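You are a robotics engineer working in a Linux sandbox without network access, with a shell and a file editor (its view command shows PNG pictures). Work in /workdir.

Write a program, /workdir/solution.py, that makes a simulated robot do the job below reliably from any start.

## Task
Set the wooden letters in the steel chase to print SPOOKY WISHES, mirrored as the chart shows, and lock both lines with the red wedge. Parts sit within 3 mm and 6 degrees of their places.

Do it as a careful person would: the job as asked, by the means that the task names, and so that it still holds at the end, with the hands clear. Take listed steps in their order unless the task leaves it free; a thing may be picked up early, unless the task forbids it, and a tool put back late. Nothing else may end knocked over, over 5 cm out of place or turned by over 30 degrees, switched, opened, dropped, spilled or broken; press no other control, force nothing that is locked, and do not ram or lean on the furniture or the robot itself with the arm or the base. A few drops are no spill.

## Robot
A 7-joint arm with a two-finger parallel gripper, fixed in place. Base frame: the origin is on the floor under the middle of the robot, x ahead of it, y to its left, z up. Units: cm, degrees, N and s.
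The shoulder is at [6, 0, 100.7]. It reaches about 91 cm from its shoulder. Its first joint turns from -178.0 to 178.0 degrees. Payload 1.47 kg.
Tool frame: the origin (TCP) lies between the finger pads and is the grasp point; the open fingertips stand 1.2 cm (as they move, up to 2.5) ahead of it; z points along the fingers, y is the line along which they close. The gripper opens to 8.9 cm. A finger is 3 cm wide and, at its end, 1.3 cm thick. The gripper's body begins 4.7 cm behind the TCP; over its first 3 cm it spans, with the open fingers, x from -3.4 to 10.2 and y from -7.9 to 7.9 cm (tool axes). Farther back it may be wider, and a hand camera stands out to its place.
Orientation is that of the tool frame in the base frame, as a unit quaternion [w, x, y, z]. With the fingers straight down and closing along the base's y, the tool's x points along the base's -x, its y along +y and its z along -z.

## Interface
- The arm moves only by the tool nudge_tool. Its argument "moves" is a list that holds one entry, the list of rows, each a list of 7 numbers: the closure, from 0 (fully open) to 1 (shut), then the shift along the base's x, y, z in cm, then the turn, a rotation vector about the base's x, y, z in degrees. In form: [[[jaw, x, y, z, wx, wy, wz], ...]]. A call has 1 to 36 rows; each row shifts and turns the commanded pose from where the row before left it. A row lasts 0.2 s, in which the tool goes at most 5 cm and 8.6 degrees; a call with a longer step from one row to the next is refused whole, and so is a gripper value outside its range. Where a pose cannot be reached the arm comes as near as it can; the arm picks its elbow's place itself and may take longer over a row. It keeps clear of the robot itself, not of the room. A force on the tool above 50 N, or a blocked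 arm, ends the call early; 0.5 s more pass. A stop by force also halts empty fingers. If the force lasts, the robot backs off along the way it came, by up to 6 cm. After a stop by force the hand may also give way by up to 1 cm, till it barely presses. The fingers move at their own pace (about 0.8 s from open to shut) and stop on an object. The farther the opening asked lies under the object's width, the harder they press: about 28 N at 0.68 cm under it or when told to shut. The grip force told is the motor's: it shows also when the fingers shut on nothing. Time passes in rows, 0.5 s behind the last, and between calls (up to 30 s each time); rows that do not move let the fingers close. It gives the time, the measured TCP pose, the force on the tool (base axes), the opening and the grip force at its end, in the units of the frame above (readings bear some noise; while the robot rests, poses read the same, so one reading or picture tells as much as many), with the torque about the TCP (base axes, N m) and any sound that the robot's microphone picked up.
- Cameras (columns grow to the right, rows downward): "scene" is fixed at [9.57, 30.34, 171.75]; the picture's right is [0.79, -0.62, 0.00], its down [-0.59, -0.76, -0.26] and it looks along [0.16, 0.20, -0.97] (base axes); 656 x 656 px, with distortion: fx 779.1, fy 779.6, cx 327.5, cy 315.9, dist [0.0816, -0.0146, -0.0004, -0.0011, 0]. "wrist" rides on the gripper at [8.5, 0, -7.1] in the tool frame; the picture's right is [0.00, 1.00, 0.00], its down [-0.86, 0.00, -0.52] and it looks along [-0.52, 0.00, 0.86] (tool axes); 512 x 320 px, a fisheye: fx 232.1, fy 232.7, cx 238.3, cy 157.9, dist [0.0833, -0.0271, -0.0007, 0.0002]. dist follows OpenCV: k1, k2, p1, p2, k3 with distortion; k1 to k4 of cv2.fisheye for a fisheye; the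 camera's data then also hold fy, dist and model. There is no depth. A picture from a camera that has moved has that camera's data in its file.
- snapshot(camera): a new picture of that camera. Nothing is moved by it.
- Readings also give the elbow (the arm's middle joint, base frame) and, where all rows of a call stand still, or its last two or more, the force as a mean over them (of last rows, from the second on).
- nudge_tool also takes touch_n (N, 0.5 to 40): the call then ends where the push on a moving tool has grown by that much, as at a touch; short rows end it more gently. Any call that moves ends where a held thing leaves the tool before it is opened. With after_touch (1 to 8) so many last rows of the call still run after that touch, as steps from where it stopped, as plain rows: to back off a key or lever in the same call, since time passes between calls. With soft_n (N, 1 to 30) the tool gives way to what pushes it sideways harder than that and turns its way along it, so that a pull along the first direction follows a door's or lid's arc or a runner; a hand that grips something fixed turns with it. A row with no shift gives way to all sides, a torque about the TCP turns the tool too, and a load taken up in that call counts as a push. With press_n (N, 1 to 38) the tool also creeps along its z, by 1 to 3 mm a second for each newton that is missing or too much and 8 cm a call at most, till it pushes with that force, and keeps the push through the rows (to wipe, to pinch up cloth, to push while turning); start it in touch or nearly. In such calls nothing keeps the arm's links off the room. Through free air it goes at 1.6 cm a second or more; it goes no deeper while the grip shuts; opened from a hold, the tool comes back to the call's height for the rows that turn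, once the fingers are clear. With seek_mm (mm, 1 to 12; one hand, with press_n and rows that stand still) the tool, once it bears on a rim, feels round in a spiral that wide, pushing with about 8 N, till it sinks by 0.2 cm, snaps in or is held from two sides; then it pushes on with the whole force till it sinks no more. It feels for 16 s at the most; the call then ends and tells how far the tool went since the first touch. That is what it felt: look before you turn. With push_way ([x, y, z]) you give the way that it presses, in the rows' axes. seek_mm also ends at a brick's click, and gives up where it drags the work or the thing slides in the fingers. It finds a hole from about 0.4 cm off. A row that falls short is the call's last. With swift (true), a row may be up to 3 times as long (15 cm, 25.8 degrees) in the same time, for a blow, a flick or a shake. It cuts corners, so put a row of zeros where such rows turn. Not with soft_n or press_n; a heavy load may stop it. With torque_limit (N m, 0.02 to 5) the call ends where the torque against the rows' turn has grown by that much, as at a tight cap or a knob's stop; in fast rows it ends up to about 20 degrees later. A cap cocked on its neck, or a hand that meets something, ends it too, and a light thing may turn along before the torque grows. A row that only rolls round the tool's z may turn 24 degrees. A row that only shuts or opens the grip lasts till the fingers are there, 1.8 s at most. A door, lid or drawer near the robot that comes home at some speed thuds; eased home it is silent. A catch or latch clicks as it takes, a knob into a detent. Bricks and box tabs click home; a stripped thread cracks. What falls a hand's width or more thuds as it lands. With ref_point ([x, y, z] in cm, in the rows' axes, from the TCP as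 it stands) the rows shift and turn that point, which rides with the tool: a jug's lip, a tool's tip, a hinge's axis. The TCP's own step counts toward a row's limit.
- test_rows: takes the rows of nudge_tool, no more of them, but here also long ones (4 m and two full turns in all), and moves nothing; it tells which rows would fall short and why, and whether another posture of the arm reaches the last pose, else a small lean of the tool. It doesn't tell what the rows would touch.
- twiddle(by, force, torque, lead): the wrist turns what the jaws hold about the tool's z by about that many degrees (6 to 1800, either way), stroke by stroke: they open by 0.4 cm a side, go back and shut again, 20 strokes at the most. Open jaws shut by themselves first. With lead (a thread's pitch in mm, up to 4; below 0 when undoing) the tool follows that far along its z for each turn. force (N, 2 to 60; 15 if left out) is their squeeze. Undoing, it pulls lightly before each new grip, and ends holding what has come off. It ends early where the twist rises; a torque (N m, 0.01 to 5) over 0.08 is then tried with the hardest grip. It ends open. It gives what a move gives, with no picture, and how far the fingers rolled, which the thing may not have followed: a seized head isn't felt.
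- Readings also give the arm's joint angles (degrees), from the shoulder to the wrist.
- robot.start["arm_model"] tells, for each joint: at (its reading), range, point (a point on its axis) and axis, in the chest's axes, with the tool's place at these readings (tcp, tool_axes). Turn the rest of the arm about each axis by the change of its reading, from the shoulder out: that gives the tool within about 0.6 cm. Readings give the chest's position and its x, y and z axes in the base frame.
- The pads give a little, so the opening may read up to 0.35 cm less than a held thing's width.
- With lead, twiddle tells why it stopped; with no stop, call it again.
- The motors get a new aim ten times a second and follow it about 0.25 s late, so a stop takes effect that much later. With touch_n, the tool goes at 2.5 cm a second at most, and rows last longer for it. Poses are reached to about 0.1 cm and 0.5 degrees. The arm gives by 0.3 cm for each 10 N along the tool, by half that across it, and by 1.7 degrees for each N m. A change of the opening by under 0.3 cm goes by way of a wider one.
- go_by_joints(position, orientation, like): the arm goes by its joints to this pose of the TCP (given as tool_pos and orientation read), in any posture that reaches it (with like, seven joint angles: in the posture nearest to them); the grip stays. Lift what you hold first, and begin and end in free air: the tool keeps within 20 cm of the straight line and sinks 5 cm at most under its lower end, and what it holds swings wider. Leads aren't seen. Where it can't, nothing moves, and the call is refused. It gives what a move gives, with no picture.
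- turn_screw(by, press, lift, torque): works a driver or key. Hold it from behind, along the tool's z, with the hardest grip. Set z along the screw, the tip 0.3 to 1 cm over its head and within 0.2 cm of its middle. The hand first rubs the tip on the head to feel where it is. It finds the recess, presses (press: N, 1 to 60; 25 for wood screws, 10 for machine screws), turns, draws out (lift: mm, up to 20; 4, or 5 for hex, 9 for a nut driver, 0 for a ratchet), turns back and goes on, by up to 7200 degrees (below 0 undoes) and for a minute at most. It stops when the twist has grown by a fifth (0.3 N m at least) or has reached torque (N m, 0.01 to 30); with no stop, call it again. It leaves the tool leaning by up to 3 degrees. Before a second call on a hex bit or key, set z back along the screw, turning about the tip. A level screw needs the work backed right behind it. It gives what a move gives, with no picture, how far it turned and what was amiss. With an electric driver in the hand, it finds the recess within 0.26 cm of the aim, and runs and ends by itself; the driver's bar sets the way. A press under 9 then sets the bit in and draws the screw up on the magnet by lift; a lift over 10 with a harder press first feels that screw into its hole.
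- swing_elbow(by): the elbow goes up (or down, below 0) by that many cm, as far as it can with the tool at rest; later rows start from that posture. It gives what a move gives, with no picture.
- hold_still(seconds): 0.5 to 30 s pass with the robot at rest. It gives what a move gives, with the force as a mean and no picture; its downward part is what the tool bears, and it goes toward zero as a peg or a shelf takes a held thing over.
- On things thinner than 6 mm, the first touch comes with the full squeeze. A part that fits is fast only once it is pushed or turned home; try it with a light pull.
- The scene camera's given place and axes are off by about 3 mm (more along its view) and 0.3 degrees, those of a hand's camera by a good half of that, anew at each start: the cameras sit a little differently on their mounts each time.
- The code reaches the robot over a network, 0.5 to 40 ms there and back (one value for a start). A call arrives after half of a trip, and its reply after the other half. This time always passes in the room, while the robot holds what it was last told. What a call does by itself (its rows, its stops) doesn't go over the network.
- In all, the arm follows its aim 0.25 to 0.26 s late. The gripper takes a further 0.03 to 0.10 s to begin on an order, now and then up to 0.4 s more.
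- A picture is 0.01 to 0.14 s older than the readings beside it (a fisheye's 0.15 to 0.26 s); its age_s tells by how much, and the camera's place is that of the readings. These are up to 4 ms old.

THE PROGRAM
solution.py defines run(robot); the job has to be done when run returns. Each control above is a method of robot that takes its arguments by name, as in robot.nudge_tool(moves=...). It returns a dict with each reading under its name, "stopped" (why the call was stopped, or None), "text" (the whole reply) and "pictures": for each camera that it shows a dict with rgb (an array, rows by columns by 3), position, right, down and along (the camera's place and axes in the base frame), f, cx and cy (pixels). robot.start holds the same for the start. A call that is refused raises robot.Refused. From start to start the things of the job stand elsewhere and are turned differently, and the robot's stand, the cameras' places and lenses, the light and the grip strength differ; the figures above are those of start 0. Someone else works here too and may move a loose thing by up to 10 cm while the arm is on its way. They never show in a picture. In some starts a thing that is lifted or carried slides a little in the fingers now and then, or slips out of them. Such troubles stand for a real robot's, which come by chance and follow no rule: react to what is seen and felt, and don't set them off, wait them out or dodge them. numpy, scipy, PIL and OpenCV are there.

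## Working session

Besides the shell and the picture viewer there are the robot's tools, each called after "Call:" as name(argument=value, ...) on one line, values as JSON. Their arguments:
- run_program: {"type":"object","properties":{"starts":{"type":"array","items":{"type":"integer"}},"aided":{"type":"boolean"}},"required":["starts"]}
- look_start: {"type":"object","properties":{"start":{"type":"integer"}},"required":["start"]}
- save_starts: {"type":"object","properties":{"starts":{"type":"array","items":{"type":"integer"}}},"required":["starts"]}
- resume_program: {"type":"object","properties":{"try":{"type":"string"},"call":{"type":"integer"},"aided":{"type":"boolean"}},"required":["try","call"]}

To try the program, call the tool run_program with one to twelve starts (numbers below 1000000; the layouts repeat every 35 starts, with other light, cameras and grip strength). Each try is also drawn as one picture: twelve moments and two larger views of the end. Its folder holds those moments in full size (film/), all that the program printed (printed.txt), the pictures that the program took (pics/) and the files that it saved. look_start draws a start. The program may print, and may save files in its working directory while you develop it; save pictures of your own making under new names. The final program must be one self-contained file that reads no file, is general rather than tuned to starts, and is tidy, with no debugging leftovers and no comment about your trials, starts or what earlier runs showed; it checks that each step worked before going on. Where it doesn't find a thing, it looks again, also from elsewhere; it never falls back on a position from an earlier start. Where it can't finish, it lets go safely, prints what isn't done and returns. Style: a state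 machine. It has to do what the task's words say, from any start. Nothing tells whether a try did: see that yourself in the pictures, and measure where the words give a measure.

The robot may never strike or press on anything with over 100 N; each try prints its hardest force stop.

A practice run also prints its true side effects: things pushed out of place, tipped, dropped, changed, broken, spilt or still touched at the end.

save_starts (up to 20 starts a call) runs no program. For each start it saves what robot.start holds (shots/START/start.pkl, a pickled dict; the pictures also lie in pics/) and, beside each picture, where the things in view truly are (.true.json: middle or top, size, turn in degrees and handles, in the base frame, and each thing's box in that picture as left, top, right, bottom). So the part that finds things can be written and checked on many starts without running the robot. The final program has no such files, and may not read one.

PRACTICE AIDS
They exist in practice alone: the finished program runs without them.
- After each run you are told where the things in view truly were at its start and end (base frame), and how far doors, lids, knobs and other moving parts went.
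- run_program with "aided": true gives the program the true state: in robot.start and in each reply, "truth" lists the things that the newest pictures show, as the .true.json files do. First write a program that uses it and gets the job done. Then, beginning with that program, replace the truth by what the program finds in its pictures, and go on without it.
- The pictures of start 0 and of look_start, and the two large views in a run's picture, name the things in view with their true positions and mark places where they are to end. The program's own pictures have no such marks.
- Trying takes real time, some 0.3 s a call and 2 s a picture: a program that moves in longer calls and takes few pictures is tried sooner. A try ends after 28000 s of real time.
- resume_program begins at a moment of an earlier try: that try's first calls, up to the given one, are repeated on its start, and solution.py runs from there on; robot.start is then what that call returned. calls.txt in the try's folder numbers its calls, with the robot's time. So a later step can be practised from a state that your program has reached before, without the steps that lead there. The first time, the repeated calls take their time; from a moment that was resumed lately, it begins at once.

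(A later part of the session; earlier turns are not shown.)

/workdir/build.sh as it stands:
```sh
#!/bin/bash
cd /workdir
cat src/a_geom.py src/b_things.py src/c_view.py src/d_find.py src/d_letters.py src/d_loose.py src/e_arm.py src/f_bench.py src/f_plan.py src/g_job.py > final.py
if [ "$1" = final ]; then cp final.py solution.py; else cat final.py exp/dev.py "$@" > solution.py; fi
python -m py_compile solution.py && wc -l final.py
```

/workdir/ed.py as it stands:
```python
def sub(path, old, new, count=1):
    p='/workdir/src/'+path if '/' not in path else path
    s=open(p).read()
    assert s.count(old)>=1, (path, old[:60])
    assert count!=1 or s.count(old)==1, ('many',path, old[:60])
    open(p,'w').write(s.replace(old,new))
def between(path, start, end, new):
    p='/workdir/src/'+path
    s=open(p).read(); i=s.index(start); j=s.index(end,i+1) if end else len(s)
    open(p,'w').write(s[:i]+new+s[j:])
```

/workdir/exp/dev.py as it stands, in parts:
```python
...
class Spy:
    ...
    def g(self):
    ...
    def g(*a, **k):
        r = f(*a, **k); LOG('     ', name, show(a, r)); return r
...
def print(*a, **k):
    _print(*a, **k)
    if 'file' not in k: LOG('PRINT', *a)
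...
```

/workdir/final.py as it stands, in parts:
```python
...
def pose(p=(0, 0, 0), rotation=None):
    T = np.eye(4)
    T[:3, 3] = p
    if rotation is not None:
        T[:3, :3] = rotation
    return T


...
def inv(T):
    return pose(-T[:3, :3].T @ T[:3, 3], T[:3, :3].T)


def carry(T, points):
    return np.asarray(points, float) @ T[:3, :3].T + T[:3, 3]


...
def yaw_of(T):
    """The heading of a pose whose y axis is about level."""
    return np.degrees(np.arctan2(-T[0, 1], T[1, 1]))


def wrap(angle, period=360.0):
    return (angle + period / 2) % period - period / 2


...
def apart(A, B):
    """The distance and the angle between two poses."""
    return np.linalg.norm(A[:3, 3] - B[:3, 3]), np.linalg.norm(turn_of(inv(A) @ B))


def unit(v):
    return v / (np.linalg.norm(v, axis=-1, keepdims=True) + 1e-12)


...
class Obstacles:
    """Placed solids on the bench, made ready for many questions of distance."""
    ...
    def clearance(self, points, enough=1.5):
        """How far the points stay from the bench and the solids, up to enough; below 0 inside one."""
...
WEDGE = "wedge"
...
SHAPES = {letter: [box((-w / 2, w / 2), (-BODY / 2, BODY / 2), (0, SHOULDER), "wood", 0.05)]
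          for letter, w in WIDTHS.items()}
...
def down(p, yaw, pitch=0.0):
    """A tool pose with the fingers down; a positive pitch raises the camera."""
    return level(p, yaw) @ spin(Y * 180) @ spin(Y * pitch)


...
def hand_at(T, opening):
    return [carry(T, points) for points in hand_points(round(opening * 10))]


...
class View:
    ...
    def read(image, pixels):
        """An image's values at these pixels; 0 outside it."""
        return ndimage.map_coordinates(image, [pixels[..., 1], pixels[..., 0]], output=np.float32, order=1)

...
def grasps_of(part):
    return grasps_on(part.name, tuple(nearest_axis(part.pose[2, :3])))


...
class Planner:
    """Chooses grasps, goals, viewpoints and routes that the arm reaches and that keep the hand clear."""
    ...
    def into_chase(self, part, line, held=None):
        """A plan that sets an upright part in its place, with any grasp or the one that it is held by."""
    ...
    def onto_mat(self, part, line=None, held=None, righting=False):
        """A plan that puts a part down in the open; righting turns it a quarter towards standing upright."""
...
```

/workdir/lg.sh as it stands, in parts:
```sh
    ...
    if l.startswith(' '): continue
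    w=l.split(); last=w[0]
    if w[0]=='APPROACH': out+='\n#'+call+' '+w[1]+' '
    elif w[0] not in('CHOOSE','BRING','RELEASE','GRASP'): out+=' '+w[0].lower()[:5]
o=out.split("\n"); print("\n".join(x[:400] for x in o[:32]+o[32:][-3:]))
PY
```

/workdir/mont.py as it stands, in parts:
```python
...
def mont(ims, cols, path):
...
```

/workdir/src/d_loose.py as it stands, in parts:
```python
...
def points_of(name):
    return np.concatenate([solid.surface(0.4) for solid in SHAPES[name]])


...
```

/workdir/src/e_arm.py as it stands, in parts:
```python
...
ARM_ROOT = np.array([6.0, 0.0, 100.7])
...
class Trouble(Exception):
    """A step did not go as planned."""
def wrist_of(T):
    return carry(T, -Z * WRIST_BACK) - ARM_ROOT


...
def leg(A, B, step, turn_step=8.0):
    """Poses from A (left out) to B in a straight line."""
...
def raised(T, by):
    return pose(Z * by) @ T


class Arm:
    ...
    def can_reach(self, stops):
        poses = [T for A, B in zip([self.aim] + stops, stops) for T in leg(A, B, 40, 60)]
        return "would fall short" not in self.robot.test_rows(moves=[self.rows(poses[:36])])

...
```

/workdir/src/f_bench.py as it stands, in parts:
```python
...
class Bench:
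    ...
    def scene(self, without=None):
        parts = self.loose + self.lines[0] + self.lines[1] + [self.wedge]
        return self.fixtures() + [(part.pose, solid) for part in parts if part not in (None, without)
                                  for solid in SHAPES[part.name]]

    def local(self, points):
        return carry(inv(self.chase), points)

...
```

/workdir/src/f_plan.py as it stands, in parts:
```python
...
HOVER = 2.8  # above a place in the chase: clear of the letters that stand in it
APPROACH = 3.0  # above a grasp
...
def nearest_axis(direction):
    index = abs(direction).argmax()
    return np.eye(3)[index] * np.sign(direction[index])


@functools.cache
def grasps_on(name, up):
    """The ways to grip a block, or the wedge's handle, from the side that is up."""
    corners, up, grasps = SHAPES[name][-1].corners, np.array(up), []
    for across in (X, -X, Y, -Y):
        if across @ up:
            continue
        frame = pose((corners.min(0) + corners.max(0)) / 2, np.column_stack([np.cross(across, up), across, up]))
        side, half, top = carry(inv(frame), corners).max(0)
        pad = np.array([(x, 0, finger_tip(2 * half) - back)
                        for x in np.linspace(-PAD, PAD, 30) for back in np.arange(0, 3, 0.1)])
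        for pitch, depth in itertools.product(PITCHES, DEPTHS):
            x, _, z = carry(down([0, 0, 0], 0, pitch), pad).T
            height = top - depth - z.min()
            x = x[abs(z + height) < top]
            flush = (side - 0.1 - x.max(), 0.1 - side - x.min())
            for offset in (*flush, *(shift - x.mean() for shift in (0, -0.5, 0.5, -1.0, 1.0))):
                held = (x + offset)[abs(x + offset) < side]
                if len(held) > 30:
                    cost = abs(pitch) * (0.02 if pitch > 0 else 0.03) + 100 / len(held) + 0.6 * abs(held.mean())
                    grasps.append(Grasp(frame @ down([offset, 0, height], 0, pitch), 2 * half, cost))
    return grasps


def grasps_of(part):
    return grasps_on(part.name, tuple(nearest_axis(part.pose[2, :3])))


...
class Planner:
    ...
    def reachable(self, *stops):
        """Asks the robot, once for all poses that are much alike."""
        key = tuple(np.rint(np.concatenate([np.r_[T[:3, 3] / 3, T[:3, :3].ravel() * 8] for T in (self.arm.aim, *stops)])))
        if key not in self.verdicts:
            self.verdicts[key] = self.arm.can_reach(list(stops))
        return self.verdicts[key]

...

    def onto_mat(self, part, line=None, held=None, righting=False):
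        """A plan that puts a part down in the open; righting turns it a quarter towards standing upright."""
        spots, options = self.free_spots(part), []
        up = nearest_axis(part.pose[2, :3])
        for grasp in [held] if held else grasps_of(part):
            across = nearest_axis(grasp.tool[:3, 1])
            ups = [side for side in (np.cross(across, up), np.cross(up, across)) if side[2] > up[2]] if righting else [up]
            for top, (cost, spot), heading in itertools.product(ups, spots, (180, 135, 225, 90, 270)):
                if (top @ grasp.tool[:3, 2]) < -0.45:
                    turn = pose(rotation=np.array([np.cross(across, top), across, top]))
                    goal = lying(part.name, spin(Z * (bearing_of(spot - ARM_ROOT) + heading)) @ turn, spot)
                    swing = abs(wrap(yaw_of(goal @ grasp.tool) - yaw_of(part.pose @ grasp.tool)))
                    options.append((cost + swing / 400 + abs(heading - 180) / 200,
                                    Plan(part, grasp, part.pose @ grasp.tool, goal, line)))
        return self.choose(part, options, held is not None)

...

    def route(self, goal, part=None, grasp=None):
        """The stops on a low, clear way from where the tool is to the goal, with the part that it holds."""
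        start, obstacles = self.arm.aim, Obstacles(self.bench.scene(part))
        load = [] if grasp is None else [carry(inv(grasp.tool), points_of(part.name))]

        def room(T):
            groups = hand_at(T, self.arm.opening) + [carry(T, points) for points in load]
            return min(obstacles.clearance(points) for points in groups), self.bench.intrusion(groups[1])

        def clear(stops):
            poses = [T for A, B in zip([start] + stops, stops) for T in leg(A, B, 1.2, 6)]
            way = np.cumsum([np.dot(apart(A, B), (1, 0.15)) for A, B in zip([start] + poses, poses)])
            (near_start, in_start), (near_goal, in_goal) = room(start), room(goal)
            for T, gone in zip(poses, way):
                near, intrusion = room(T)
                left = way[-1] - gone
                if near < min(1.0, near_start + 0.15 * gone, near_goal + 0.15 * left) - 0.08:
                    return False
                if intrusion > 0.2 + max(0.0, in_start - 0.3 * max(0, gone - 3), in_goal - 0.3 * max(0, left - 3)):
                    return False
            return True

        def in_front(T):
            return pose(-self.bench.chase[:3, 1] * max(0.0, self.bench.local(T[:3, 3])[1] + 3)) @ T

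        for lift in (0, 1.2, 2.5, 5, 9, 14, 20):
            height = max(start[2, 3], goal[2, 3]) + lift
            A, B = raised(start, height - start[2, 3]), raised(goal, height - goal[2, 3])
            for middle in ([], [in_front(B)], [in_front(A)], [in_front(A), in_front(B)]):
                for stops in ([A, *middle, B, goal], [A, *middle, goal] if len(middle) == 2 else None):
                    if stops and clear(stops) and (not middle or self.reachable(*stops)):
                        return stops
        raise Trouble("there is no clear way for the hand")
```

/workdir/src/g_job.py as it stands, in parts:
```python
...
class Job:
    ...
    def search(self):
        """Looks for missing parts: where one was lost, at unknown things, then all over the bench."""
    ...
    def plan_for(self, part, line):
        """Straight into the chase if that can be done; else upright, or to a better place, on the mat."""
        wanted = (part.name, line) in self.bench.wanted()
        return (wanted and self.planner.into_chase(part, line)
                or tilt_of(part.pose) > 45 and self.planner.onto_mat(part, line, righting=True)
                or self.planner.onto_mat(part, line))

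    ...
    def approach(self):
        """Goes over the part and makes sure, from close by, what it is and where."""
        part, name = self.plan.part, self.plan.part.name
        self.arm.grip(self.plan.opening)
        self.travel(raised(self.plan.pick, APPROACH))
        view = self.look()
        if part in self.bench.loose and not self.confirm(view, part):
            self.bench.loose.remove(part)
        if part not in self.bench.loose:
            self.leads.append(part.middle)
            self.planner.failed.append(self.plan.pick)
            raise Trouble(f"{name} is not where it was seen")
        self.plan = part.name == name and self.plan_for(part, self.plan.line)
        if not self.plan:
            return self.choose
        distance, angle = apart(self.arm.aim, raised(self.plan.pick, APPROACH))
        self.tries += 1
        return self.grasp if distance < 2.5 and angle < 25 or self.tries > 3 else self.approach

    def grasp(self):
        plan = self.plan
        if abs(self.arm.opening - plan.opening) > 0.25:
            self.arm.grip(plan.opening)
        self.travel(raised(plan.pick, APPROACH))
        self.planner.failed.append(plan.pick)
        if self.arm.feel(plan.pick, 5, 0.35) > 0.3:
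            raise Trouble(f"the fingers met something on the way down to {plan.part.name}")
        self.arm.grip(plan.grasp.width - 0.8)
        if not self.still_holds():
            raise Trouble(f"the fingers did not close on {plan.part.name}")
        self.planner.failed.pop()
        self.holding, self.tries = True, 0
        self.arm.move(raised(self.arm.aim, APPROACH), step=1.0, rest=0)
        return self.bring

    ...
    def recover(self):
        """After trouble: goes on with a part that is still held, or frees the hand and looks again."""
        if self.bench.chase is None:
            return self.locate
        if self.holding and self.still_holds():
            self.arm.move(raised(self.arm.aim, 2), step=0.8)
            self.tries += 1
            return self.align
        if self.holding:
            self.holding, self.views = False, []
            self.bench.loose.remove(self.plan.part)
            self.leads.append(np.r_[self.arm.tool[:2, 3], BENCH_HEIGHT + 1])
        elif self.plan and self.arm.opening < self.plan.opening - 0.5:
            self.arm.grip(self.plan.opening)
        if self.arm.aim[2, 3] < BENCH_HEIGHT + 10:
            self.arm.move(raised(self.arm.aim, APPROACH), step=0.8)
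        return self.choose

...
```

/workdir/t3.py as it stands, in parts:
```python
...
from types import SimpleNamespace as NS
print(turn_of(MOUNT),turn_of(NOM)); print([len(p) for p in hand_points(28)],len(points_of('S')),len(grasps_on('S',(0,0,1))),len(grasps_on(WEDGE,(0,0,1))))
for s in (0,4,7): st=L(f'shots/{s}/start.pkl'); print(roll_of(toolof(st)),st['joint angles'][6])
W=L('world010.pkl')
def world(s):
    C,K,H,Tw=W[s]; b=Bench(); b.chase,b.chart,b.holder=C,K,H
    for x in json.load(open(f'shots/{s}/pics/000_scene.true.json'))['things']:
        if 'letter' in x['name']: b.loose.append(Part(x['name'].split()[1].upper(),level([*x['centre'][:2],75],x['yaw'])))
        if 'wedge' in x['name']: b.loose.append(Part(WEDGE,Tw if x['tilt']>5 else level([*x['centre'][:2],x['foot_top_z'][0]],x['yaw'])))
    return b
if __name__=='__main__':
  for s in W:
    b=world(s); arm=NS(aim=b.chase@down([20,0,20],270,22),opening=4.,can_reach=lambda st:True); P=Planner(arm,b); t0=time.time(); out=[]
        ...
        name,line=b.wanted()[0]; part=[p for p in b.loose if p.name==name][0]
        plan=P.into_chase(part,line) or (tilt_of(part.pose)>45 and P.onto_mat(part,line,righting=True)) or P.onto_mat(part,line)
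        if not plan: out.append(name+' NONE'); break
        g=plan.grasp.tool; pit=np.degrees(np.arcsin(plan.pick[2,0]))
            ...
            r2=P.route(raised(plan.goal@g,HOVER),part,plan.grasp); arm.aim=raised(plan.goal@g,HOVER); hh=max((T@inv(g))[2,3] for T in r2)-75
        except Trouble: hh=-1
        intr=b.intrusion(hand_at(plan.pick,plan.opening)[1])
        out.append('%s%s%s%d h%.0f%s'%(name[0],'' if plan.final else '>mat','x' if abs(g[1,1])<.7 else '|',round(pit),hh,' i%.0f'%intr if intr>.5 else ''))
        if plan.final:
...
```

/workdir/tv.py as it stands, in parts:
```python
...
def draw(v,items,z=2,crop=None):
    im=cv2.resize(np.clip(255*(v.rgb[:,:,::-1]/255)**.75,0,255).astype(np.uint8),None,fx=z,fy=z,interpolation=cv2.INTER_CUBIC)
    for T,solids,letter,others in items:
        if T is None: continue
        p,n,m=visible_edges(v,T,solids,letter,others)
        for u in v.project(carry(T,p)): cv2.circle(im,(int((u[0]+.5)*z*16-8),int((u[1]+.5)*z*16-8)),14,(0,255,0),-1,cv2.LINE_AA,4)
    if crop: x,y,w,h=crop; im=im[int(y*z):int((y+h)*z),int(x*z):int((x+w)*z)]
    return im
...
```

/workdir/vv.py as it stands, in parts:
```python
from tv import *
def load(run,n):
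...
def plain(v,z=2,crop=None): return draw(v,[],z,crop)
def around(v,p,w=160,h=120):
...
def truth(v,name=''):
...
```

View /workdir/m.png

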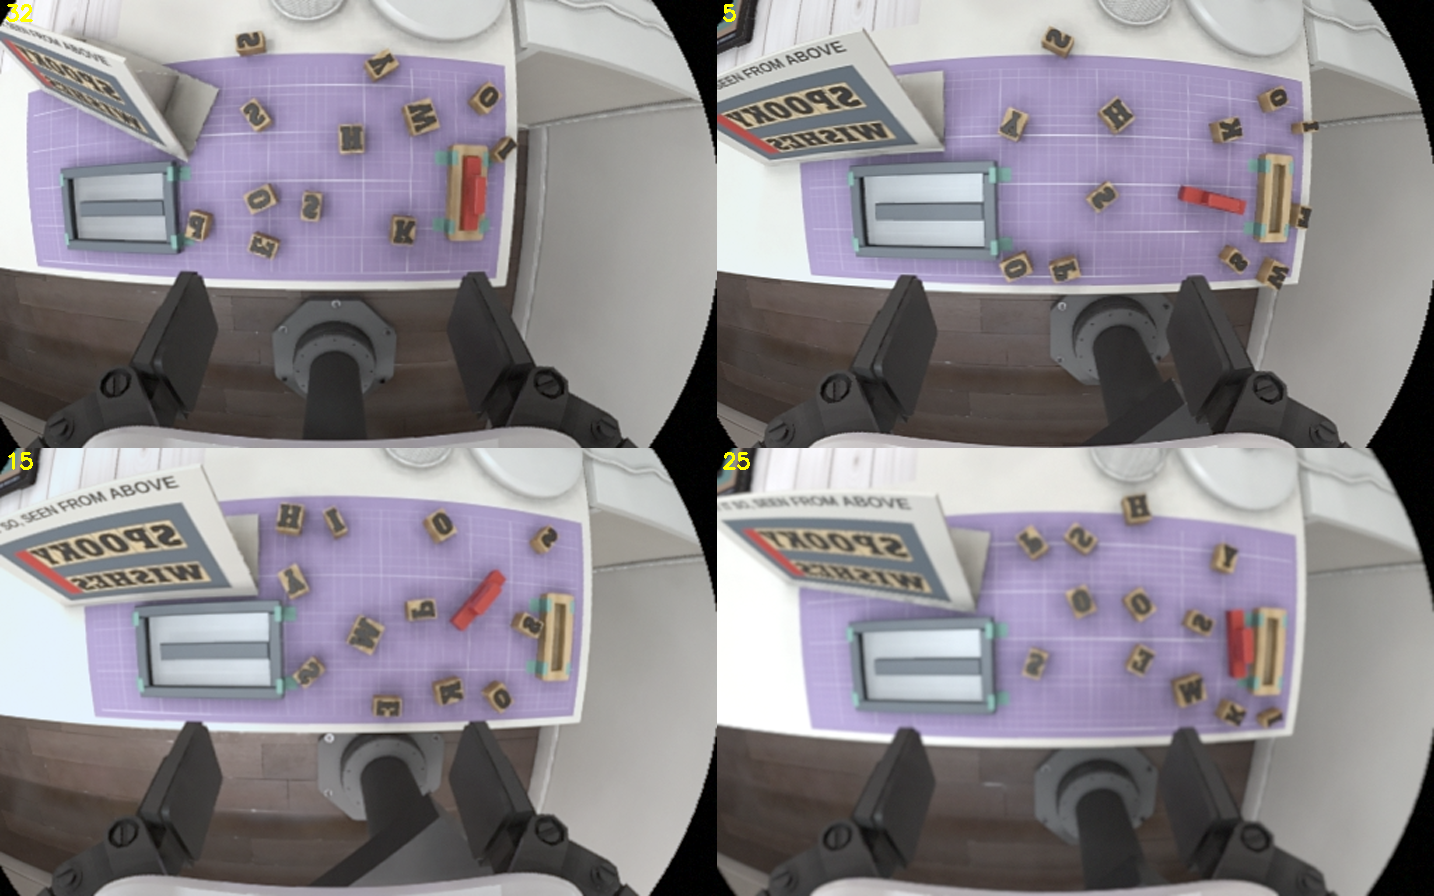

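```bash
cd /workdir && cat > t4.py <<'EOF'
from t3 import *
b=world(32); arm=NS(aim=b.chase@down([20,0,20],270,22),opening=4.,can_reach=lambda st:True); P=Planner(arm,b)
for part in b.loose:
    pl=P.onto_mat(part); pc=P.into_chase(part,0 if part.name!=WEDGE else None)
    print(part.name,b.local(part.middle)[:2].round(1),round(wrap(yaw_of(part.pose)-yaw_of(b.chase))),'r %.0f'%np.linalg.norm((part.middle-ARM_ROOT)[:2]),'min wrist %.1f'%min(np.linalg.norm(wrist_of(part.pose@g.tool)) for g in grasps_of(part)),bool(pl),bool(pc))
R=[]
for s in range(35):
    th=json.load(open(f'shots/{s}/pics/000_scene.true.json'))['things']
    R.append(max((np.hypot(x['centre'][0]-6,x['centre'][1]),s) for x in th if 'letter' in x['name'] or 'wedge' in x['name']))
print([(round(a),s) for a,s in sorted(R)[::-1][:10]])
EOF
python t4.py | tail -14
```

```text
S [16.7 17. ] -85 r 75 min wrist 52.5 False False
P [10.9 -2. ] -17 r 57 min wrist 40.6 True True
O [17.9  0.8] -66 r 59 min wrist 38.1 True True
O [41.2 11.7] -41 r 71 min wrist 52.2 True True
K [32.5 -2.4] 175 r 55 min wrist 33.2 True True
Y [30.  14.4] 124 r 72 min wrist 56.0 True True
W [34.1  9.2] 109 r 67 min wrist 48.0 True True
I [43.4  6.4] -44 r 66 min wrist 47.8 True True
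S [23.1  0.1] 173 r 58 min wrist 35.8 True True
H [27.   6.8] -177 r 64 min wrist 41.8 True True
E [18.1 -4.1] -110 r 54 min wrist 36.5 True True
S [17.5  9.3] -145 r 67 min wrist 48.6 True True
wedge [39.5  1.6] 0 r 61 min wrist 38.5 True True
[(77, 4), (77, 2), (76, 23), (76, 22), (75, 32), (75, 1), (75, 0), (74, 6), (74, 24), (73, 7)]
```

```bash
cd /workdir && python - <<'EOF'
from ed import *
between('f_plan.py','@functools.cache\ndef grasps_on','        pad = np.array','''@functools.cache
def grasps_on(name, up, by_corners):
    """The ways to grip a block, or the wedge's handle, from the side that is up: by faces or by corners."""
    corners, up, grasps = SHAPES[name][-1].corners, np.array(up), []
    first, second = [axis * np.ptp(corners, axis=0) for axis in (X, Y, Z) if not axis @ up]
    ways = (first + second, first - second) if by_corners else (first, second)
    for across in [sign * unit(way) for way in ways if name != WEDGE or not way[2] for sign in (1, -1)]:
        frame = pose((corners.min(0) + corners.max(0)) / 2, np.column_stack([np.cross(across, up), across, up]))
        side, half, top = carry(inv(frame), corners).max(0)
        side = 0.5 if by_corners else side
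''')
sub('f_plan.py','''def grasps_of(part):
    return grasps_on(part.name, tuple(nearest_axis(part.pose[2, :3])))''','''def grasps_of(part, by_corners=False):
    return grasps_on(part.name, tuple(nearest_axis(part.pose[2, :3])), by_corners)''')
sub('f_plan.py','''        for grasp in [held] if held else grasps_of(part):
            across = nearest_axis(grasp.tool[:3, 1])''','''        for grasp in [held] if held else grasps_of(part, by_corners):
            across = nearest_axis(grasp.tool[:3, 1])''')
sub('f_plan.py','def onto_mat(self, part, line=None, held=None, righting=False):','def onto_mat(self, part, line=None, held=None, righting=False, by_corners=False):')
sub('g_job.py','''                or self.planner.onto_mat(part, line))''','''                or self.planner.onto_mat(part, line) or self.planner.onto_mat(part, line, by_corners=True))''')
sub('/workdir/t3.py',"or P.onto_mat(part,line)\n","or P.onto_mat(part,line) or P.onto_mat(part,line,by_corners=True)\n")
sub('/workdir/t3.py',"        except Trouble: hh=-1\n","""        except Trouble:
            hh=-1; O=Obstacles(b.scene(part)); print('  fail',name,arm.opening==plan.opening,[(b.local(T[:3,3]),round(wrap(yaw_of(T)-yaw_of(b.chase))),[round(O.clearance(q),2) for q in hand_at(T,arm.opening)]) for T in (arm.aim,raised(plan.pick,APPROACH),raised(plan.goal@g,HOVER))])
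""")
s=open('/workdir/t3.py').read().split('\n'); s=[l for l in s if not l.startswith('print(turn_of') and not l.startswith('for s in (0,4,7)')]
open('/workdir/t3.py','w').write('\n'.join(s).replace("for s in W:","for s in [int(a) for a in sys.argv[1:]] or W:"))
EOF
python t3.py 5 15 32
```

```text
  fail Y True [(array([-3.44,  2.35,  6.92]), 90, [1.5, 1.5]), (array([10.52,  9.71,  6.83]), 67, [1.5, np.float64(0.35)]), (array([-5.56,  1.17,  7.13]), -90, [1.5, np.float64(1.48)])]
5 S|-10 h3 i3, P|-10 h5, O|30 h5, O|60 h5, Kx0 h5, Yx10 h-1, W|0 h3, I|10 h5, S|0 h5, H|0 h5, E|20 h5, S|0 h5, w|0 h5 12
  fail Y True [(array([-3.44,  2.35,  6.92]), 90, [1.5, 1.5]), (array([9.96, 6.9 , 6.48]), 27, [np.float64(1.12), np.float64(0.81)]), (array([17.63,  7.63,  6.28]), -71, [1.5, 1.5])]
15 Sx10 h3, Px0 h3, Ox20 h5, Ox0 h3, Kx0 h3, Y>mat|20 h-1, Yx0 h3, W|0 h3, I|0 h5 i2, S|0 h5, H|-20 h5 i2, E|0 h5, Sx0 h5, w|0 h5 25
  fail S True [(array([20., -0., 20.]), -90, [1.5, 1.5]), (array([17.5 , 15.98,  6.18]), -52, [1.5, np.float64(0.72)]), (array([26.22, -5.24,  5.98]), -103, [1.5, 1.5])]
32 S>mat|60 h-1, S|-10 h3, P|30 h5, O|0 h5, O|10 h6, K|0 h5, Y|-10 h5, W|0 h3, Ix0 h5, S|0 h5, H|0 h5, E|0 h5, S|10 h8, w|0 h5 27
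```

```bash
cd /workdir && python - <<'EOF'
from ed import *
between('f_plan.py','    def route',None,'''    def route(self, goal, part=None, grasp=None):
        """The stops on a short, clear way from where the tool is to the goal, with the part that it holds."""
        start, obstacles = self.arm.aim, Obstacles(self.bench.scene(part))
        load = [] if grasp is None else [carry(inv(grasp.tool), points_of(part.name))]
        along, back = self.bench.chase[:3, :2].T

        def room(T):
            groups = hand_at(T, self.arm.opening) + [carry(T, points) for points in load]
            return min(obstacles.clearance(points) for points in groups), self.bench.intrusion(groups[1])

        ends, known = [(T, *room(T)) for T in (start, goal)], {}

        def free(T, ease):
            """The hand keeps a cm off everything, or nearly as much as at an end of the way near that end."""
            near, intrusion = room(T)
            needed, allowed = 1.0, 0.0
            for end, near_there, intrusion_there in ends:
                away = ease * np.dot(apart(T, end), (1, 0.15))
                needed, allowed = min(needed, near_there + away), max(allowed, intrusion_there + min(0, 1 - 2 * away))
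            return near > needed - 0.08 and intrusion < allowed + 0.2

        def clear(A, B, ease):
            key = (A.tobytes(), B.tobytes(), ease)
            if key not in known:
                known[key] = all(free(T, ease) for T in leg(A, B, 1.2, 6)[::-1])
            return known[key]

        def asides(T):
            return [pose(shift) @ T for shift in (0 * X, 8 * along, -back * max(0.0, self.bench.local(T[:3, 3])[1] + 3))]

        ways = []
        for lift, A, B in itertools.product((0, 1.2, 2.5, 5, 9, 14, 20), asides(start), asides(goal)):
            high = [raised(T, max(start[2, 3], goal[2, 3]) + lift - T[2, 3]) for T in (start, A, B, goal)]
            ways += [[*high, goal], [A, *high[1:3], B, goal]]
        ways.sort(key=lambda stops: sum(apart(A, B)[0] for A, B in zip([start] + stops, stops)))
        for ease, stops in itertools.product((0.15, 0.03), ways):
            if all(clear(A, B, ease) for A, B in zip([start] + stops, stops)) and self.reachable(*stops):
                return stops
        raise Trouble("there is no clear way for the hand")


''')
sub('e_arm.py',"poses = [T for A, B in zip([self.aim] + stops, stops) for T in leg(A, B, 40, 60)]","poses = [T for A, B in zip([self.aim] + stops, stops) for T in leg(A, B, 40, 60)]")
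sub('g_job.py',"            self.planner.failed.append(self.plan.pick)\n","")
sub('g_job.py',"        self.planner.failed.append(plan.pick)\n","")
sub('g_job.py',"        self.planner.failed.pop()\n","")
sub('g_job.py','''            return self.locate
        if self.holding and''','''            return self.locate
        if self.plan:
            self.planner.failed.append(self.plan.pick)
        if self.holding and''')
EOF
python t3.py 5 15 32 25 1
```

```text
5 S|-10 h6 i3, P|-10 h5, O|30 h5, O|60 h5, Kx0 h5, Yx10 h5, W|0 h3, I|10 h5, S|0 h5, H|0 h5, E|20 h6, S|0 h5, w|0 h5 9
15 Sx10 h6, Px0 h5, Ox20 h5, Ox0 h5, Kx0 h5, Y>mat|20 h3, Yx0 h5, W|0 h3, I|0 h5 i2, S|0 h5, H|-20 h6 i2, E|0 h5, Sx0 h6, w|0 h5 20
32 S>mat|60 h4, S|-10 h3, P|30 h5, O|0 h5, O|10 h8, K|0 h5, Y|-10 h5, W|0 h3, Ix0 h8, S|0 h5, H|0 h5, E|0 h5, S|10 h12, w|0 h5 24
25 Sx0 h3, P>matx30 h4, Px10 h5, Ox20 h5, Ox0 h5, K|0 h5, Y|0 h8 i1, W|0 h3, I|0 h5, S|0 h5, Hx20 h5, E|0 h5, S|0 h5, w|0 h5 13
1 S|10 h6, P|0 h5, O|0 h5, O|10 h5, K|10 h5, Yx10 h8, W|0 h5, I|0 h5, S|30 h5, H|0 h5, E|0 h5, S|20 h5, w|0 h5 6
```

```bash
cd /workdir && ./build.sh
```

```text
1711 final.py
```

Call:
run_program(starts=[32,5,15,20], aided=true)

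```text
start 32: the program ran to its end; ended at 1076 s after 542 calls; force stops 0; side effects: none; picture: runs/015_start32/film.png
truly, at the start (base frame, cm): letter s block middle [80.4, 9.3, 76.2], turned -175.0 degrees; letter p block middle [61.4, 15.1, 76.2], turned -107.0 degrees; letter o block middle [64.2, 8.1, 76.2], turned -156.0 degrees; letter o block middle [75.1, -15.2, 76.2], turned -131.0 degrees; letter k block middle [61.0, -6.5, 76.2], turned 85.0 degrees; letter y block middle [77.8, -4.0, 76.2], turned 34.0 degrees; letter w block middle [72.6, -8.1, 76.2], turned 19.0 degrees; letter i block middle [69.8, -17.4, 76.2], turned -134.0 degrees; letter s block middle [63.5, 2.9, 76.2], turned 83.0 degrees; letter h block middle [70.2, -1.0, 76.2], turned 93.0 degrees; letter e block middle [59.3, 7.9, 76.2], turned 160.0 degrees; letter s block middle [72.7, 8.5, 76.2], turned 125.0 degrees; locking wedge middle [65.0, -13.5, 77.4], turned -90.0 degrees
truly, at the end (base frame, cm): letter s block middle [60.9, 30.4, 76.7], turned -91.0 degrees; letter p block middle [65.6, 21.8, 76.7], turned -90.0 degrees; letter o block middle [65.6, 23.8, 76.7], turned 90.0 degrees; letter o block middle [65.6, 25.9, 76.7], turned -90.0 degrees; letter k block middle [65.7, 28.1, 76.7], turned -90.0 degrees; letter y block middle [65.7, 30.4, 76.7], turned -90.0 degrees; letter w block middle [61.0, 20.6, 76.7], turned -90.0 degrees; letter i block middle [60.9, 22.8, 76.7], turned -90.0 degrees; letter s block middle [65.6, 19.9, 76.7], turned -90.0 degrees; letter h block middle [61.0, 26.4, 76.7], turned 90.0 degrees; letter e block middle [60.9, 28.5, 76.7], turned -90.0 degrees; letter s block middle [61.0, 24.3, 76.7], turned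 -90.0 degrees; locking wedge middle [64.3, 38.5, 75.8], turned -179.0 degrees; type chart middle [77.7, 26.4, 83.1], turned -116.0 degrees; mounted word stamp middle [98.1, 28.4, 76.1], turned 132.0 degrees; bare acrylic block middle [99.9, 47.9, 75.9], turned 130.0 degrees
truly, parts that move: desk lamp switch slides from 0 (shut) to 2 (open) mm: -0 at the start, -0 to -0 on the way, -0 at the end
bring: the arm was stopped on its way
grasp: the fingers did not close on wedge
grasp: the fingers did not close on wedge
grasp: the fingers did not close on wedge
approach: wedge is not where it was seen
grasp: the fingers did not close on wedge
grasp: the fingers did not close on wedge
grasp: the fingers did not close on wedge
Not finished. Set so far: SPOOKY / WISHES; the wedge is not in.
time 1076 calls 542 views 104

start 5: the program ran to its end; ended at 736 s after 476 calls; force stops 0; side effects: none; picture: runs/015_start5/film.png
truly, at the start (base frame, cm): letter s block middle [34.6, 65.0, 76.2], turned 17.0 degrees; letter p block middle [18.8, 48.1, 76.2], turned 61.0 degrees; letter o block middle [15.4, 51.8, 76.2], turned 69.0 degrees; letter o block middle [48.9, 44.9, 76.2], turned -108.0 degrees; letter k block middle [41.5, 46.5, 76.2], turned -118.0 degrees; letter y block middle [25.5, 62.1, 76.2], turned 112.0 degrees; letter w block middle [35.6, 29.5, 76.2], turned -157.0 degrees; letter i block middle [50.4, 39.5, 76.2], turned -123.0 degrees; letter s block middle [32.9, 35.0, 76.2], turned -173.0 degrees; letter h block middle [33.4, 55.6, 76.2], turned 176.0 degrees; letter e block middle [42.7, 32.2, 76.2], turned -54.0 degrees; letter s block middle [26.7, 50.8, 76.2], turned -95.0 degrees; locking wedge middle [35.1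, 42.2, 77.0], turned -146.0 degrees; pen pot middle [44.9, 64.0, 79.9], turned 135.0 degrees; desk lamp middle [63.9, 63.2, 97.8], turned 135.0 degrees; desk lamp switch middle [55.5, 61.4, 77.2], slid to -0.0 (shut 0.0, open 0.2)
truly, at the end (base frame, cm): letter s block middle [7.5, 64.6, 76.7], turned -45.0 degrees; letter p block middle [16.9, 61.8, 76.7], turned -45.0 degrees; letter o block middle [15.5, 63.3, 76.7], turned 135.0 degrees; letter o block middle [13.9, 64.8, 76.6], turned 133.0 degrees; letter k block middle [12.3, 66.4, 76.7], turned -45.0 degrees; letter y block middle [10.8, 67.9, 76.7], turned -45.0 degrees; letter w block middle [14.4, 57.6, 76.7], turned -45.0 degrees; letter i block middle [12.9, 59.2, 76.7], turned -45.0 degrees; letter s block middle [18.2, 60.5, 76.7], turned -45.0 degrees; letter h block middle [10.3, 61.8, 76.7], turned 135.0 degrees; letter e block middle [8.8, 63.3, 76.7], turned -45.0 degrees; letter s block middle [11.8, 60.3, 76.7], turned -45.0 degrees; locking wedge middle [7.9, 67.6, 77.5], turned -45.0 degrees; type chart middle [12.1, 77.8, 83.1], turned -44.0 degrees; pen pot middle [44.9, 64.0, 79.9], turned 135.0 degrees; swing lid middle [45.5, 84.5, 88.7], turned to 0.0 degrees (shut 0.0, open 80.0)
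truly, parts that move: desk lamp switch slides from 0 (shut) to 2 (open) mm: -0 at the start, -0 to -0 on the way, -0 at the end; swing lid turns from 0 (shut) to 80 (open) degrees: 0 at the start, 0 to 0 on the way, 0 at the end
bring: the arm was stopped on its way
not seen in place: O
Not finished. Set so far: SPOOKY / WISHES; the wedge is in.
time 736 calls 476 views 73

start 15: the program ran to its end; ended at 1109 s after 682 calls; force stops 0; side effects: type wishes is still touched; picture: runs/015_start15/film.png
truly, at the start (base frame, cm): letter s block middle [47.8, 38.7, 76.2], turned 92.0 degrees; letter p block middle [31.0, 43.2, 76.2], turned -128.0 degrees; letter o block middle [38.7, 47.9, 76.2], turned 168.0 degrees; letter o block middle [31.2, 29.9, 76.2], turned 174.0 degrees; letter k block middle [27.4, 34.8, 76.2], turned 60.0 degrees; letter y block middle [23.8, 54.1, 76.2], turned 162.0 degrees; letter w block middle [25.2, 45.4, 76.2], turned 19.0 degrees; letter i block middle [31.0, 55.5, 76.2], turned 161.0 degrees; letter s block middle [18.5, 46.6, 76.2], turned 88.0 degrees; letter h block middle [28.2, 58.9, 76.2], turned -55.0 degrees; letter e block middle [21.6, 38.4, 76.2], turned 43.0 degrees; letter s block middle [39.1, 33.4, 76.2], turned 21.0 degrees; locking wedge middle [36.3, 39.6, 77.0], turned 94.0 degrees; pen pot middle [44.9, 56.9, 79.9], turned 135.0 degrees; desk lamp middle [63.9, 56.2, 97.8], turned 135.0 degrees; desk lamp switch middle [55.5, 54.4, 77.2], slid to -0.0 (shut 0.0, open 0.2)
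truly, at the end (base frame, cm): letter s block middle [47.8, 38.7, 76.2], turned 92.0 degrees; letter p block middle [31.0, 43.2, 76.2], turned -128.0 degrees; letter o block middle [38.7, 47.9, 76.2], turned 168.0 degrees; letter o block middle [31.2, 29.9, 76.2], turned 174.0 degrees; letter k block middle [27.4, 34.8, 76.2], turned 60.0 degrees; letter y block middle [23.8, 54.1, 76.2], turned 162.0 degrees; letter w block middle [25.2, 45.4, 76.2], turned 19.0 degrees; letter i block middle [31.0, 55.5, 76.2], turned 161.0 degrees; letter s block middle [18.2, 53.9, 79.3], turned -45.0 degrees; letter e block middle [21.6, 38.4, 76.2], turned 43.0 degrees; letter s block middle [16.2, 55.2, 77.1], turned -45.0 degrees; locking wedge middle [36.3, 39.6, 77.0], turned 94.0 degrees; type chart middle [14.1, 68.3, 83.1], turned -45.0 degrees; pen pot middle [44.9, 56.9, 79.9], turned 135.0 degrees; mounted word stamp middle [35.2, 82.3, 76.1], turned 177.0 degrees; eraser middle [49.5, 65.1, 75.6], turned 155.0 degrees
truly, parts that move: desk lamp switch slides from 0 (shut) to 2 (open) mm: -0 at the start, -0 to -0 on the way, -0 at the end
check: S does not stand in its place
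grasp: the fingers did not close on S
approach: S is not where it was seen
approach: O is not where it was seen
Traceback (most recent call last):
  File "solution.py", line 1778, in run
    try: _J.run()
         ~~~~~~^^
  File "solution.py", line 1350, in run
    state = state()
  File "solution.py", line 1743, in g
    r = f(self); p = self.plan
  File "solution.py", line 1536, in align
    plan, part, view = self.plan, self.plan.part, self.arm.look(empty=False)
                                                  ~~~~~~~~~~~~~^^^^^^^^^^^^^
  File "solution.py", line 1754, in _look2
    assert _n[0] < 150, 'too many views'
           ^^^^^^^^^^^
AssertionError: too many views

time 1109 calls 682 views 150

start 20: the program ran to its end; ended at 558 s after 375 calls; force stops 0; side effects: none; picture: runs/015_start20/film.png
truly, at the start (base frame, cm): letter s block middle [53.3, 38.4, 76.2], turned 118.0 degrees; letter p block middle [32.9, 36.4, 76.2], turned -86.0 degrees; letter o block middle [42.1, 52.0, 76.2], turned 138.0 degrees; letter o block middle [27.3, 63.4, 76.2], turned 155.0 degrees; letter k block middle [42.0, 36.5, 76.2], turned 38.0 degrees; letter y block middle [35.9, 58.3, 76.2], turned -173.0 degrees; letter w block middle [37.4, 47.1, 76.2], turned -31.0 degrees; letter i block middle [49.0, 47.3, 76.2], turned 1.0 degrees; letter s block middle [38.7, 40.9, 76.2], turned 16.0 degrees; letter h block middle [43.5, 44.2, 76.2], turned -27.0 degrees; letter e block middle [27.8, 49.7, 76.2], turned -90.0 degrees; letter s block middle [20.6, 49.0, 76.2], turned 106.0 degrees; locking wedge middle [41.3, 23.0, 75.8], turned 81.0 degrees; type chart middle [15.0, 76.0, 83.1], turned -25.0 degrees; pen pot middle [48.4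, 60.5, 79.9], turned 135.0 degrees
truly, at the end (base frame, cm): letter s block middle [11.0, 61.0, 76.7], turned -45.0 degrees; letter p block middle [20.4, 58.3, 76.7], turned -45.0 degrees; letter o block middle [17.5, 61.2, 76.7], turned 135.0 degrees; letter o block middle [19.0, 59.7, 76.7], turned -45.0 degrees; letter k block middle [16.0, 62.8, 76.7], turned -45.0 degrees; letter y block middle [14.4, 64.3, 76.7], turned -45.0 degrees; letter w block middle [18.0, 54.1, 76.7], turned -45.0 degrees; letter i block middle [16.4, 55.6, 76.7], turned -45.0 degrees; letter s block middle [21.7, 56.9, 76.7], turned -45.0 degrees; letter h block middle [13.8, 58.2, 76.7], turned -45.0 degrees; letter e block middle [12.3, 59.7, 76.7], turned -45.0 degrees; letter s block middle [15.3, 56.8, 76.7], turned -45.0 degrees; locking wedge middle [11.4, 64.0, 77.5], turned -45.0 degrees; type chart middle [15.0, 76.0, 83.1], turned -25.0 degrees; pen pot middle [48.4, 60.5, 79.9], turned 135.0 degrees; swing lid middle [49.1, 81.0, 88.7], turned to 0.0 degrees (shut 0.0, open 80.0)
truly, parts that move: desk lamp switch slides from 0 (shut) to 2 (open) mm: -0 at the start, -0 to -0 on the way, -0 at the end; swing lid turns from 0 (shut) to 80 (open) degrees: 0 at the start, 0 to 0 on the way, 0 at the end
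grasp: the fingers met something on the way down to K
SPOOKY WISHES is set and locked.
time 558 calls 375 views 55
```

```bash
cd /workdir && python - <<'EOF'
from ed import *
sub('/workdir/lg.sh',"""        if not re.search(r'moved \\[[-0. ]*\\] \\[[-0. ]*\\]',l): out+='['+l.strip()[10:]+']'""","""        q=[float(x) for x in re.findall(r'-?\\d+\\.\\d*',l)]
        if q[0]<.68 or max(map(abs,q[1:4]))>.33 or max(map(abs,q[4:]))>.01: out+='[%.2f d%.1f,%.1f,%.1f r%.0f]'%(*q[:4],max(map(abs,q[4:])))""")
sub('/workdir/lg.sh',"""    elif w[0] not in('CHOOSE','BRING','RELEASE','GRASP'): out+=' '+w[0].lower()[:5]""","""    elif w[0] not in('CHOOSE','BRING','RELEASE','GRASP'): out+=' '+w[0].lower()[:3]""")
sub('/workdir/lg.sh','o=out.split("\\n"); print("\\n".join(x[:400] for x in o[:32]+o[32:][-3:]))','o=out.replace(" ali ins"," i").replace(" che(","(").split("\\n"); print(" ".join(x[:400] for x in o[:32]+o[32:][-3:]))')
EOF
for s in 32 5 15 20; do ./lg.sh _start$s; done
```

```text
/workdir/runs/015_start32
 loc sur missing ['wedge'] sea[wedge 0.84] missing [] #29 S [0.94S f0.010]|30 i*(0.11) #51 P [0.94P]|30 i(0.02) #72 O [0.87O]|0 i*(0.17) #94 O [0.89O]|10 i(0.67) clo(0.02) #126 K [0.89K]|0 i(0.03) #147 Y [0.96Y]|10 i(0.11) #170 W [0.92W]|0 i(0.22) clo(0.02) #202 I [0.88I]x0 ali[0.74 d-0.0,-0.3,-0.1 r9] ins*(1.24) clo(-0.04) #237 S [0.96S f0.007]|10 i(0.04) #260 H [0.93H]|0 i*(0.06) #282 E [0.91E]|0 i(-0.07) #303 S [0.95S f0.012]|60>mat ali set #322 S [0.93S f0.014]|0 i(-0.03) #343 wedge |0 ali ali ali ali[0.92 d-0.0,0.0,0.0 r2] ali[0.94 d0.0,-0.0,-0.3 r1] ali[0.88 d0.0,0.0,0.0 r1] ali ali ali ali ali ali ali ali[0.88 d-0.0,0.0,-0.0 r0] ali ali ali[0.95 d0.0,-0.0,-0.3 r1] ali ali ali ali ali[0.89 d0.0,0.0,0.1 r1] ali ali ali ali ali ali ali ali[0.86 d-0.1,0.0,-0.3 r2] ali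 ali ali ali ali ali ali ali ali ali {#440 890s n30  [-5.88  0.09 10.28] yaw -73.6 tilt 176 F [-0. - #452 wedge |100>mat <<#462 grasp: the fingers did not close on wedge>> rec #464 wedge |120>mat <<#474 grasp: the fingers did not close on wedge>> rec #476 wedge |100>mat <<#486 grasp: the fingers did not close on wedge>> rec #489 wedge  <<#494 approach: wedge is not where it was seen>> rec sea[wedge 0.83] missing [] #507 wedge |100>mat <<#517 grasp: the fingers did not close on wedge>> rec #519 wedge |100>mat <<#529 grasp: the fingers did not close on wedge>> rec #531 wedge |120>mat <<#541 grasp: the fingers did not close on wedge>> ret <<#542 Not finished. Set so far: SPOOKY / WISHES; the wedge is not in.>> <<#542 time 1076 calls 542 views 104>>
/workdir/runs/015_start5
 loc sur missing ['wedge'] sea[wedge 0.89] missing [] #29 S [0.94S f0.007]|0 i(-0.04) #50 P [0.92P]|10 i(0.07) #71 O [0.94O]|30 i(0.07) #92 O [0.87O]|60 i(0.53) clo(-0.04) #127 K [0.95K]x0 i(1.33) clo(1.31) clo(0.16) #165 Y [0.97Y]x10 {#178 257s n30  [5.28 4.3  8.38] yaw -31.4 tilt 170 F [-1. -1. -0.] op 1.23 J [54 52 -2] stopped in row 16: the held thing left the tool; the commanded} <<#178 bring: the arm was stopped on its way>> rec #179 Y [0.76P] sea missing [] #188 Y [0.97Y]x10 i ali[0.76 d0.0,0.6,0.4 r26] ali[0.83 d0.0,0.1,-0.7 r7] set #218 Y [0.97Y]x0 i(1.59) clo(0.35) clo(0.15) #256 W [0.91W]|0 i(0.01) #277 I [0.95I]|10 i(-0.01) #298 S [0.94S f0.012]|0 i(0.09) #319 H [0.94H]|0 i(0.05) sea[wedge 0.93] missing [] #364 E [0.93E]|20 #369 E [0.93E]|20 i(0.11) #390 S [0.94S f0.001]|10 i(0.71) clo(-0.01) #422 wedge |30>mat ali set #441 wedge |0 i loc che ins <<#475 not seen in place: O>> ret <<#476 Not finished. Set so far: SPOOKY / WISHES; the wedge is in.>> <<#476 time 736 calls 476 views 73>>
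/workdir/runs/015_start15
/workdir/runs/015_start20
 loc sur missing ['wedge'] sea[wedge 0.92] missing [] #29 S [0.93S f0.006]|0 i(0.06) #50 P [0.97P]|0 i(0.21) #71 O [0.89O]|0 i(0.09) #92 O [0.91O]|0 i(-0.03) #114 K [0.91K]|0 <<#123 grasp: the fingers met something on the way down to K>> rec #124 K [0.90K]x0 #129 K [0.94K]x0 i*(1.16) clo(0.03) #160 Y [0.97Y]|0 i(-0.04) #182 W [0.95W]|0 i(0.05) #203 I [0.96I]|0 i(0.01) #224 S [0.93S f0.001]|0 i*(0.12) #246 H [0.94H]|0 i(-0.02) #267 E [0.91E]|0 i(1.13) clo(-0.01) #298 S [0.91S f0.010]|0 i(0.39) clo(-0.10) #329 wedge |30>mat ali set #348 wedge |0 i loc che ins ret <<#375 SPOOKY WISHES is set and locked.>> <<#375 time 558 calls 375 views 55>>Traceback (most recent call last):
  File "<stdin>", line 26, in <module>
IndexError: list index out of range
```

```bash
cd /workdir && rm -rf runs/015*/pics; sed -i "s/+w\[1\]+' '/+(w+[''])[1]+' '/" lg.sh; ./lg.sh _start15 | cut -c1-900; sed -n '/^APPROACH S/,/PRINT/p' runs/015_start15/log.txt | head -48 | cut -c1-150 | grep -v '^[A-Z]'
```

```text
/workdir/runs/015_start15
    #31 58s n1  [29.02  5.1  12.9 ] yaw -89.9 tilt 175 F [-0. -0. -0.] op 2.51 J [53 61 21]  
    #33 62s n21  [34.41  3.13  6.73] yaw 155.5 tilt 170 F [1. 1. 0.] op 2.51 J [ 38  34 111]  
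    #34 view 9 
      read_block 0.94 S [35.18  2.76 -0.  ] yaw 65.8 tilt 0 flip 0.009
  plan S [35.18  2.76 -0.  ] yaw 65.8 tilt 0 | G [0.   0.78 3.97] yaw 90.0 tilt 20.0 op 3.2 | goal [5.74 2.35 0.5 ] yaw 0.0 tilt 0 True cpu 2.5
    #36 66s n1  [34.4   3.14  6.74] yaw 155.5 tilt 170 F [-1.  0. -0.] op 3.25 J [ 38  34 111]  
    #38 68s n7  [34.51  3.12  6.94] yaw 155.7 tilt 160 F [-0. -1. -0.] op 3.25 J [45 30 94]  
    #39 70s n9 5 [34.56  3.06  4.04] yaw 156.2 tilt 160 F [-0. -0. -0.] op 3.25 J [42 26 95]  
    #40 72s n1  [34.56  3.07  4.05] yaw 156.2 tilt 160 F [-0.  0.  0.] op 1.79 J [42 26 95]  
    #41 73s n5  [34.56  3.01  6.99] yaw 156.2 tilt 160 F [ 0.  0. -1.] op 1.79 J [44 31 94]  
    #43 81s n36  [8.08 3.06 9.81] yaw 66.5 tilt 160 F [-1. -1. -0.] op 1.79 J [ 73  64 -76]  
    #44 83s n8  [5.75 3.05 7.29] yaw 90.2 tilt 160 F [-0. -0. -0.] op 1.79 J [ 72  56 -95]  
    #45 view 10 
      find_held 0.89 moved [-0.   -0.38 -0.31] [-20.68  -0.    -0.  ]
  plan S [5.65 2.09 2.93] yaw 0.3 tilt 21 | G [ 0.   -0.42  4.42] yaw 90.0 tilt 40.7 op 0.0 | goal [5.74 2.35 0.5 ] yaw 0.0 tilt 0 True cpu 0.5
    #48 86s n8  [5.72 1.92 7.64] yaw 90.2 tilt 139 F [ 0. -1. -0.] op 1.79 J [ 70  53 -68]  
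    #49 view 11 
      find_held 0.82 moved [-0.    0.09  0.08] [-0. -0. -0.]
  plan S [5.73 2.52 3.3 ] yaw 0.2 tilt 0 | G [ 0.   -0.51  4.34] yaw 90.0 tilt 40.7 op 0.0 | goal [5.74 2.35 0.5 ] yaw 0.0 tilt 0 True cpu 0.3
    #51 87s n2  [5.73 1.9  7.71] yaw 90.2 tilt 139 F [ 0. -0.  0.] op 1.79 J [ 70  53 -68]  
    #52 91s n14 3 [5.72 1.77 5.06] yaw 90.2 tilt 139 F [-0. -0.  1.] op 1.79 J [ 66  54 -64] stopped in row 14: the force on the tool changed by as mu
    #53 93s n8 4 [6.03 1.73 5.16] yaw 90.3 tilt 139 F [-1.  1.  0.] op 1.79 J [ 66  54 -64] stopped in row 7: the force on the tool changed by as much
    #54 94s n1  [6.08 1.88 5.14] yaw 90.3 tilt 139 F [-1.  1.  1.] op 2.41 J [ 66  54 -64]  
    #55 96s n7  [5.99 1.85 8.12] yaw 90.3 tilt 139 F [ 0. -0.  0.] op 2.41 J [ 70  52 -68]  
    #56 view 12 [-0.01 -0.06 -0.02]
    #59 102s n24  [10.69  4.88 11.97] yaw 30.0 tilt 158 F [ 0. -0.  1.] op 2.41 J [ 77  66 -74]  
    #60 view 13 
    #70 113s n1  [ 6.31  2.27 12.86] yaw 29.6 tilt 175 F [-0.  0.  1.] op 3.19 J [ 71  70 -56]  
    #72 118s n23  [6.32 1.22 8.49] yaw -87.0 tilt 170 F [-1. -1. -0.] op 3.19 J [50 41 59]  
    #73 view 16 
      read_block 0.72 S [6.24 1.95 1.65] yaw 10.3 tilt 0 flip 0.009
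  plan S [6.24 1.95 1.65] yaw 10.3 tilt 0 | G [ 0.   -0.22  3.97] yaw -90.0 tilt 20.0 op 3.2 | goal [5.74 2.35 0.5 ] yaw 0.0 tilt 0 True cpu 1.8
    #76 122s n8  [6.46 1.68 8.58] yaw -79.8 tilt 160 F [-1.  0.  0.] op 3.19 J [46 29 62]  
    #77 124s n9 5 [6.32 1.6  5.71] yaw -79.7 tilt 160 F [ 0. -0. -1.] op 3.19 J [41 27 68]  
    #78 126s n1  [6.32 1.73 5.82] yaw -79.7 tilt 160 F [-0. -1.  3.] op 0.98 J [41 27 68]  Traceback (most recent call last):
  File "<stdin>", line 26, in <module>
IndexError: list index out of range
```

```bash
cd /workdir && python - <<'EOF'
from ed import *
sub('/workdir/lg.sh',"w=l.split(); last=w[0]","w=l.split() or ['?']; last=w[0]")
EOF
cat > t4.py <<'EOF'
from vv import *
ims=[]
for n in (9,10,11,12,13,14,15,16):
    v=load('015_start15',n); (nm,P,_),G,goal,line=v.c['plan']
    if n in(10,11): P=v.tool@inv(G)
    ims.append(draw(v,[(P,SHAPES[nm],nm,())],3,around(v,carry(P,Z),150,150)))
    print(n,[(x['name'][7],x['tilt'],x['foot_top_z'],carry(inv(v.c['chase']),x['centre'])) for x in truth(v,'letter s') if np.linalg.norm(x['centre']-P[:3,3])<4],P[2,3].round(2))
mont(ims,4,'m.png')
EOF
python t4.py
```

```text
9 [('s', 0, [75.0, 77.3], array([35.1 ,  2.76,  1.2 ]))] 75.0
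10 [('s', 0, [78.2, 80.5], array([5.68, 2.39, 4.3 ]))] 78.24
11 [('s', 21, [78.2, 81.3], array([5.77, 2.32, 4.7 ]))] 78.22
12 [('s', 22, [75.6, 78.8], array([6.05, 2.18, 2.2 ]))] 75.5
13 [('s', 22, [75.6, 78.8], array([6.12, 2.15, 2.2 ]))] 75.5
14 [('s', 22, [75.6, 78.8], array([6.12, 2.23, 2.2 ]))] 75.5
15 [('s', 22, [75.6, 78.8], array([6.12, 2.23, 2.2 ]))] 75.5
16 [('s', 22, [75.6, 78.8], array([6.12, 2.23, 2.2 ]))] 76.65
```

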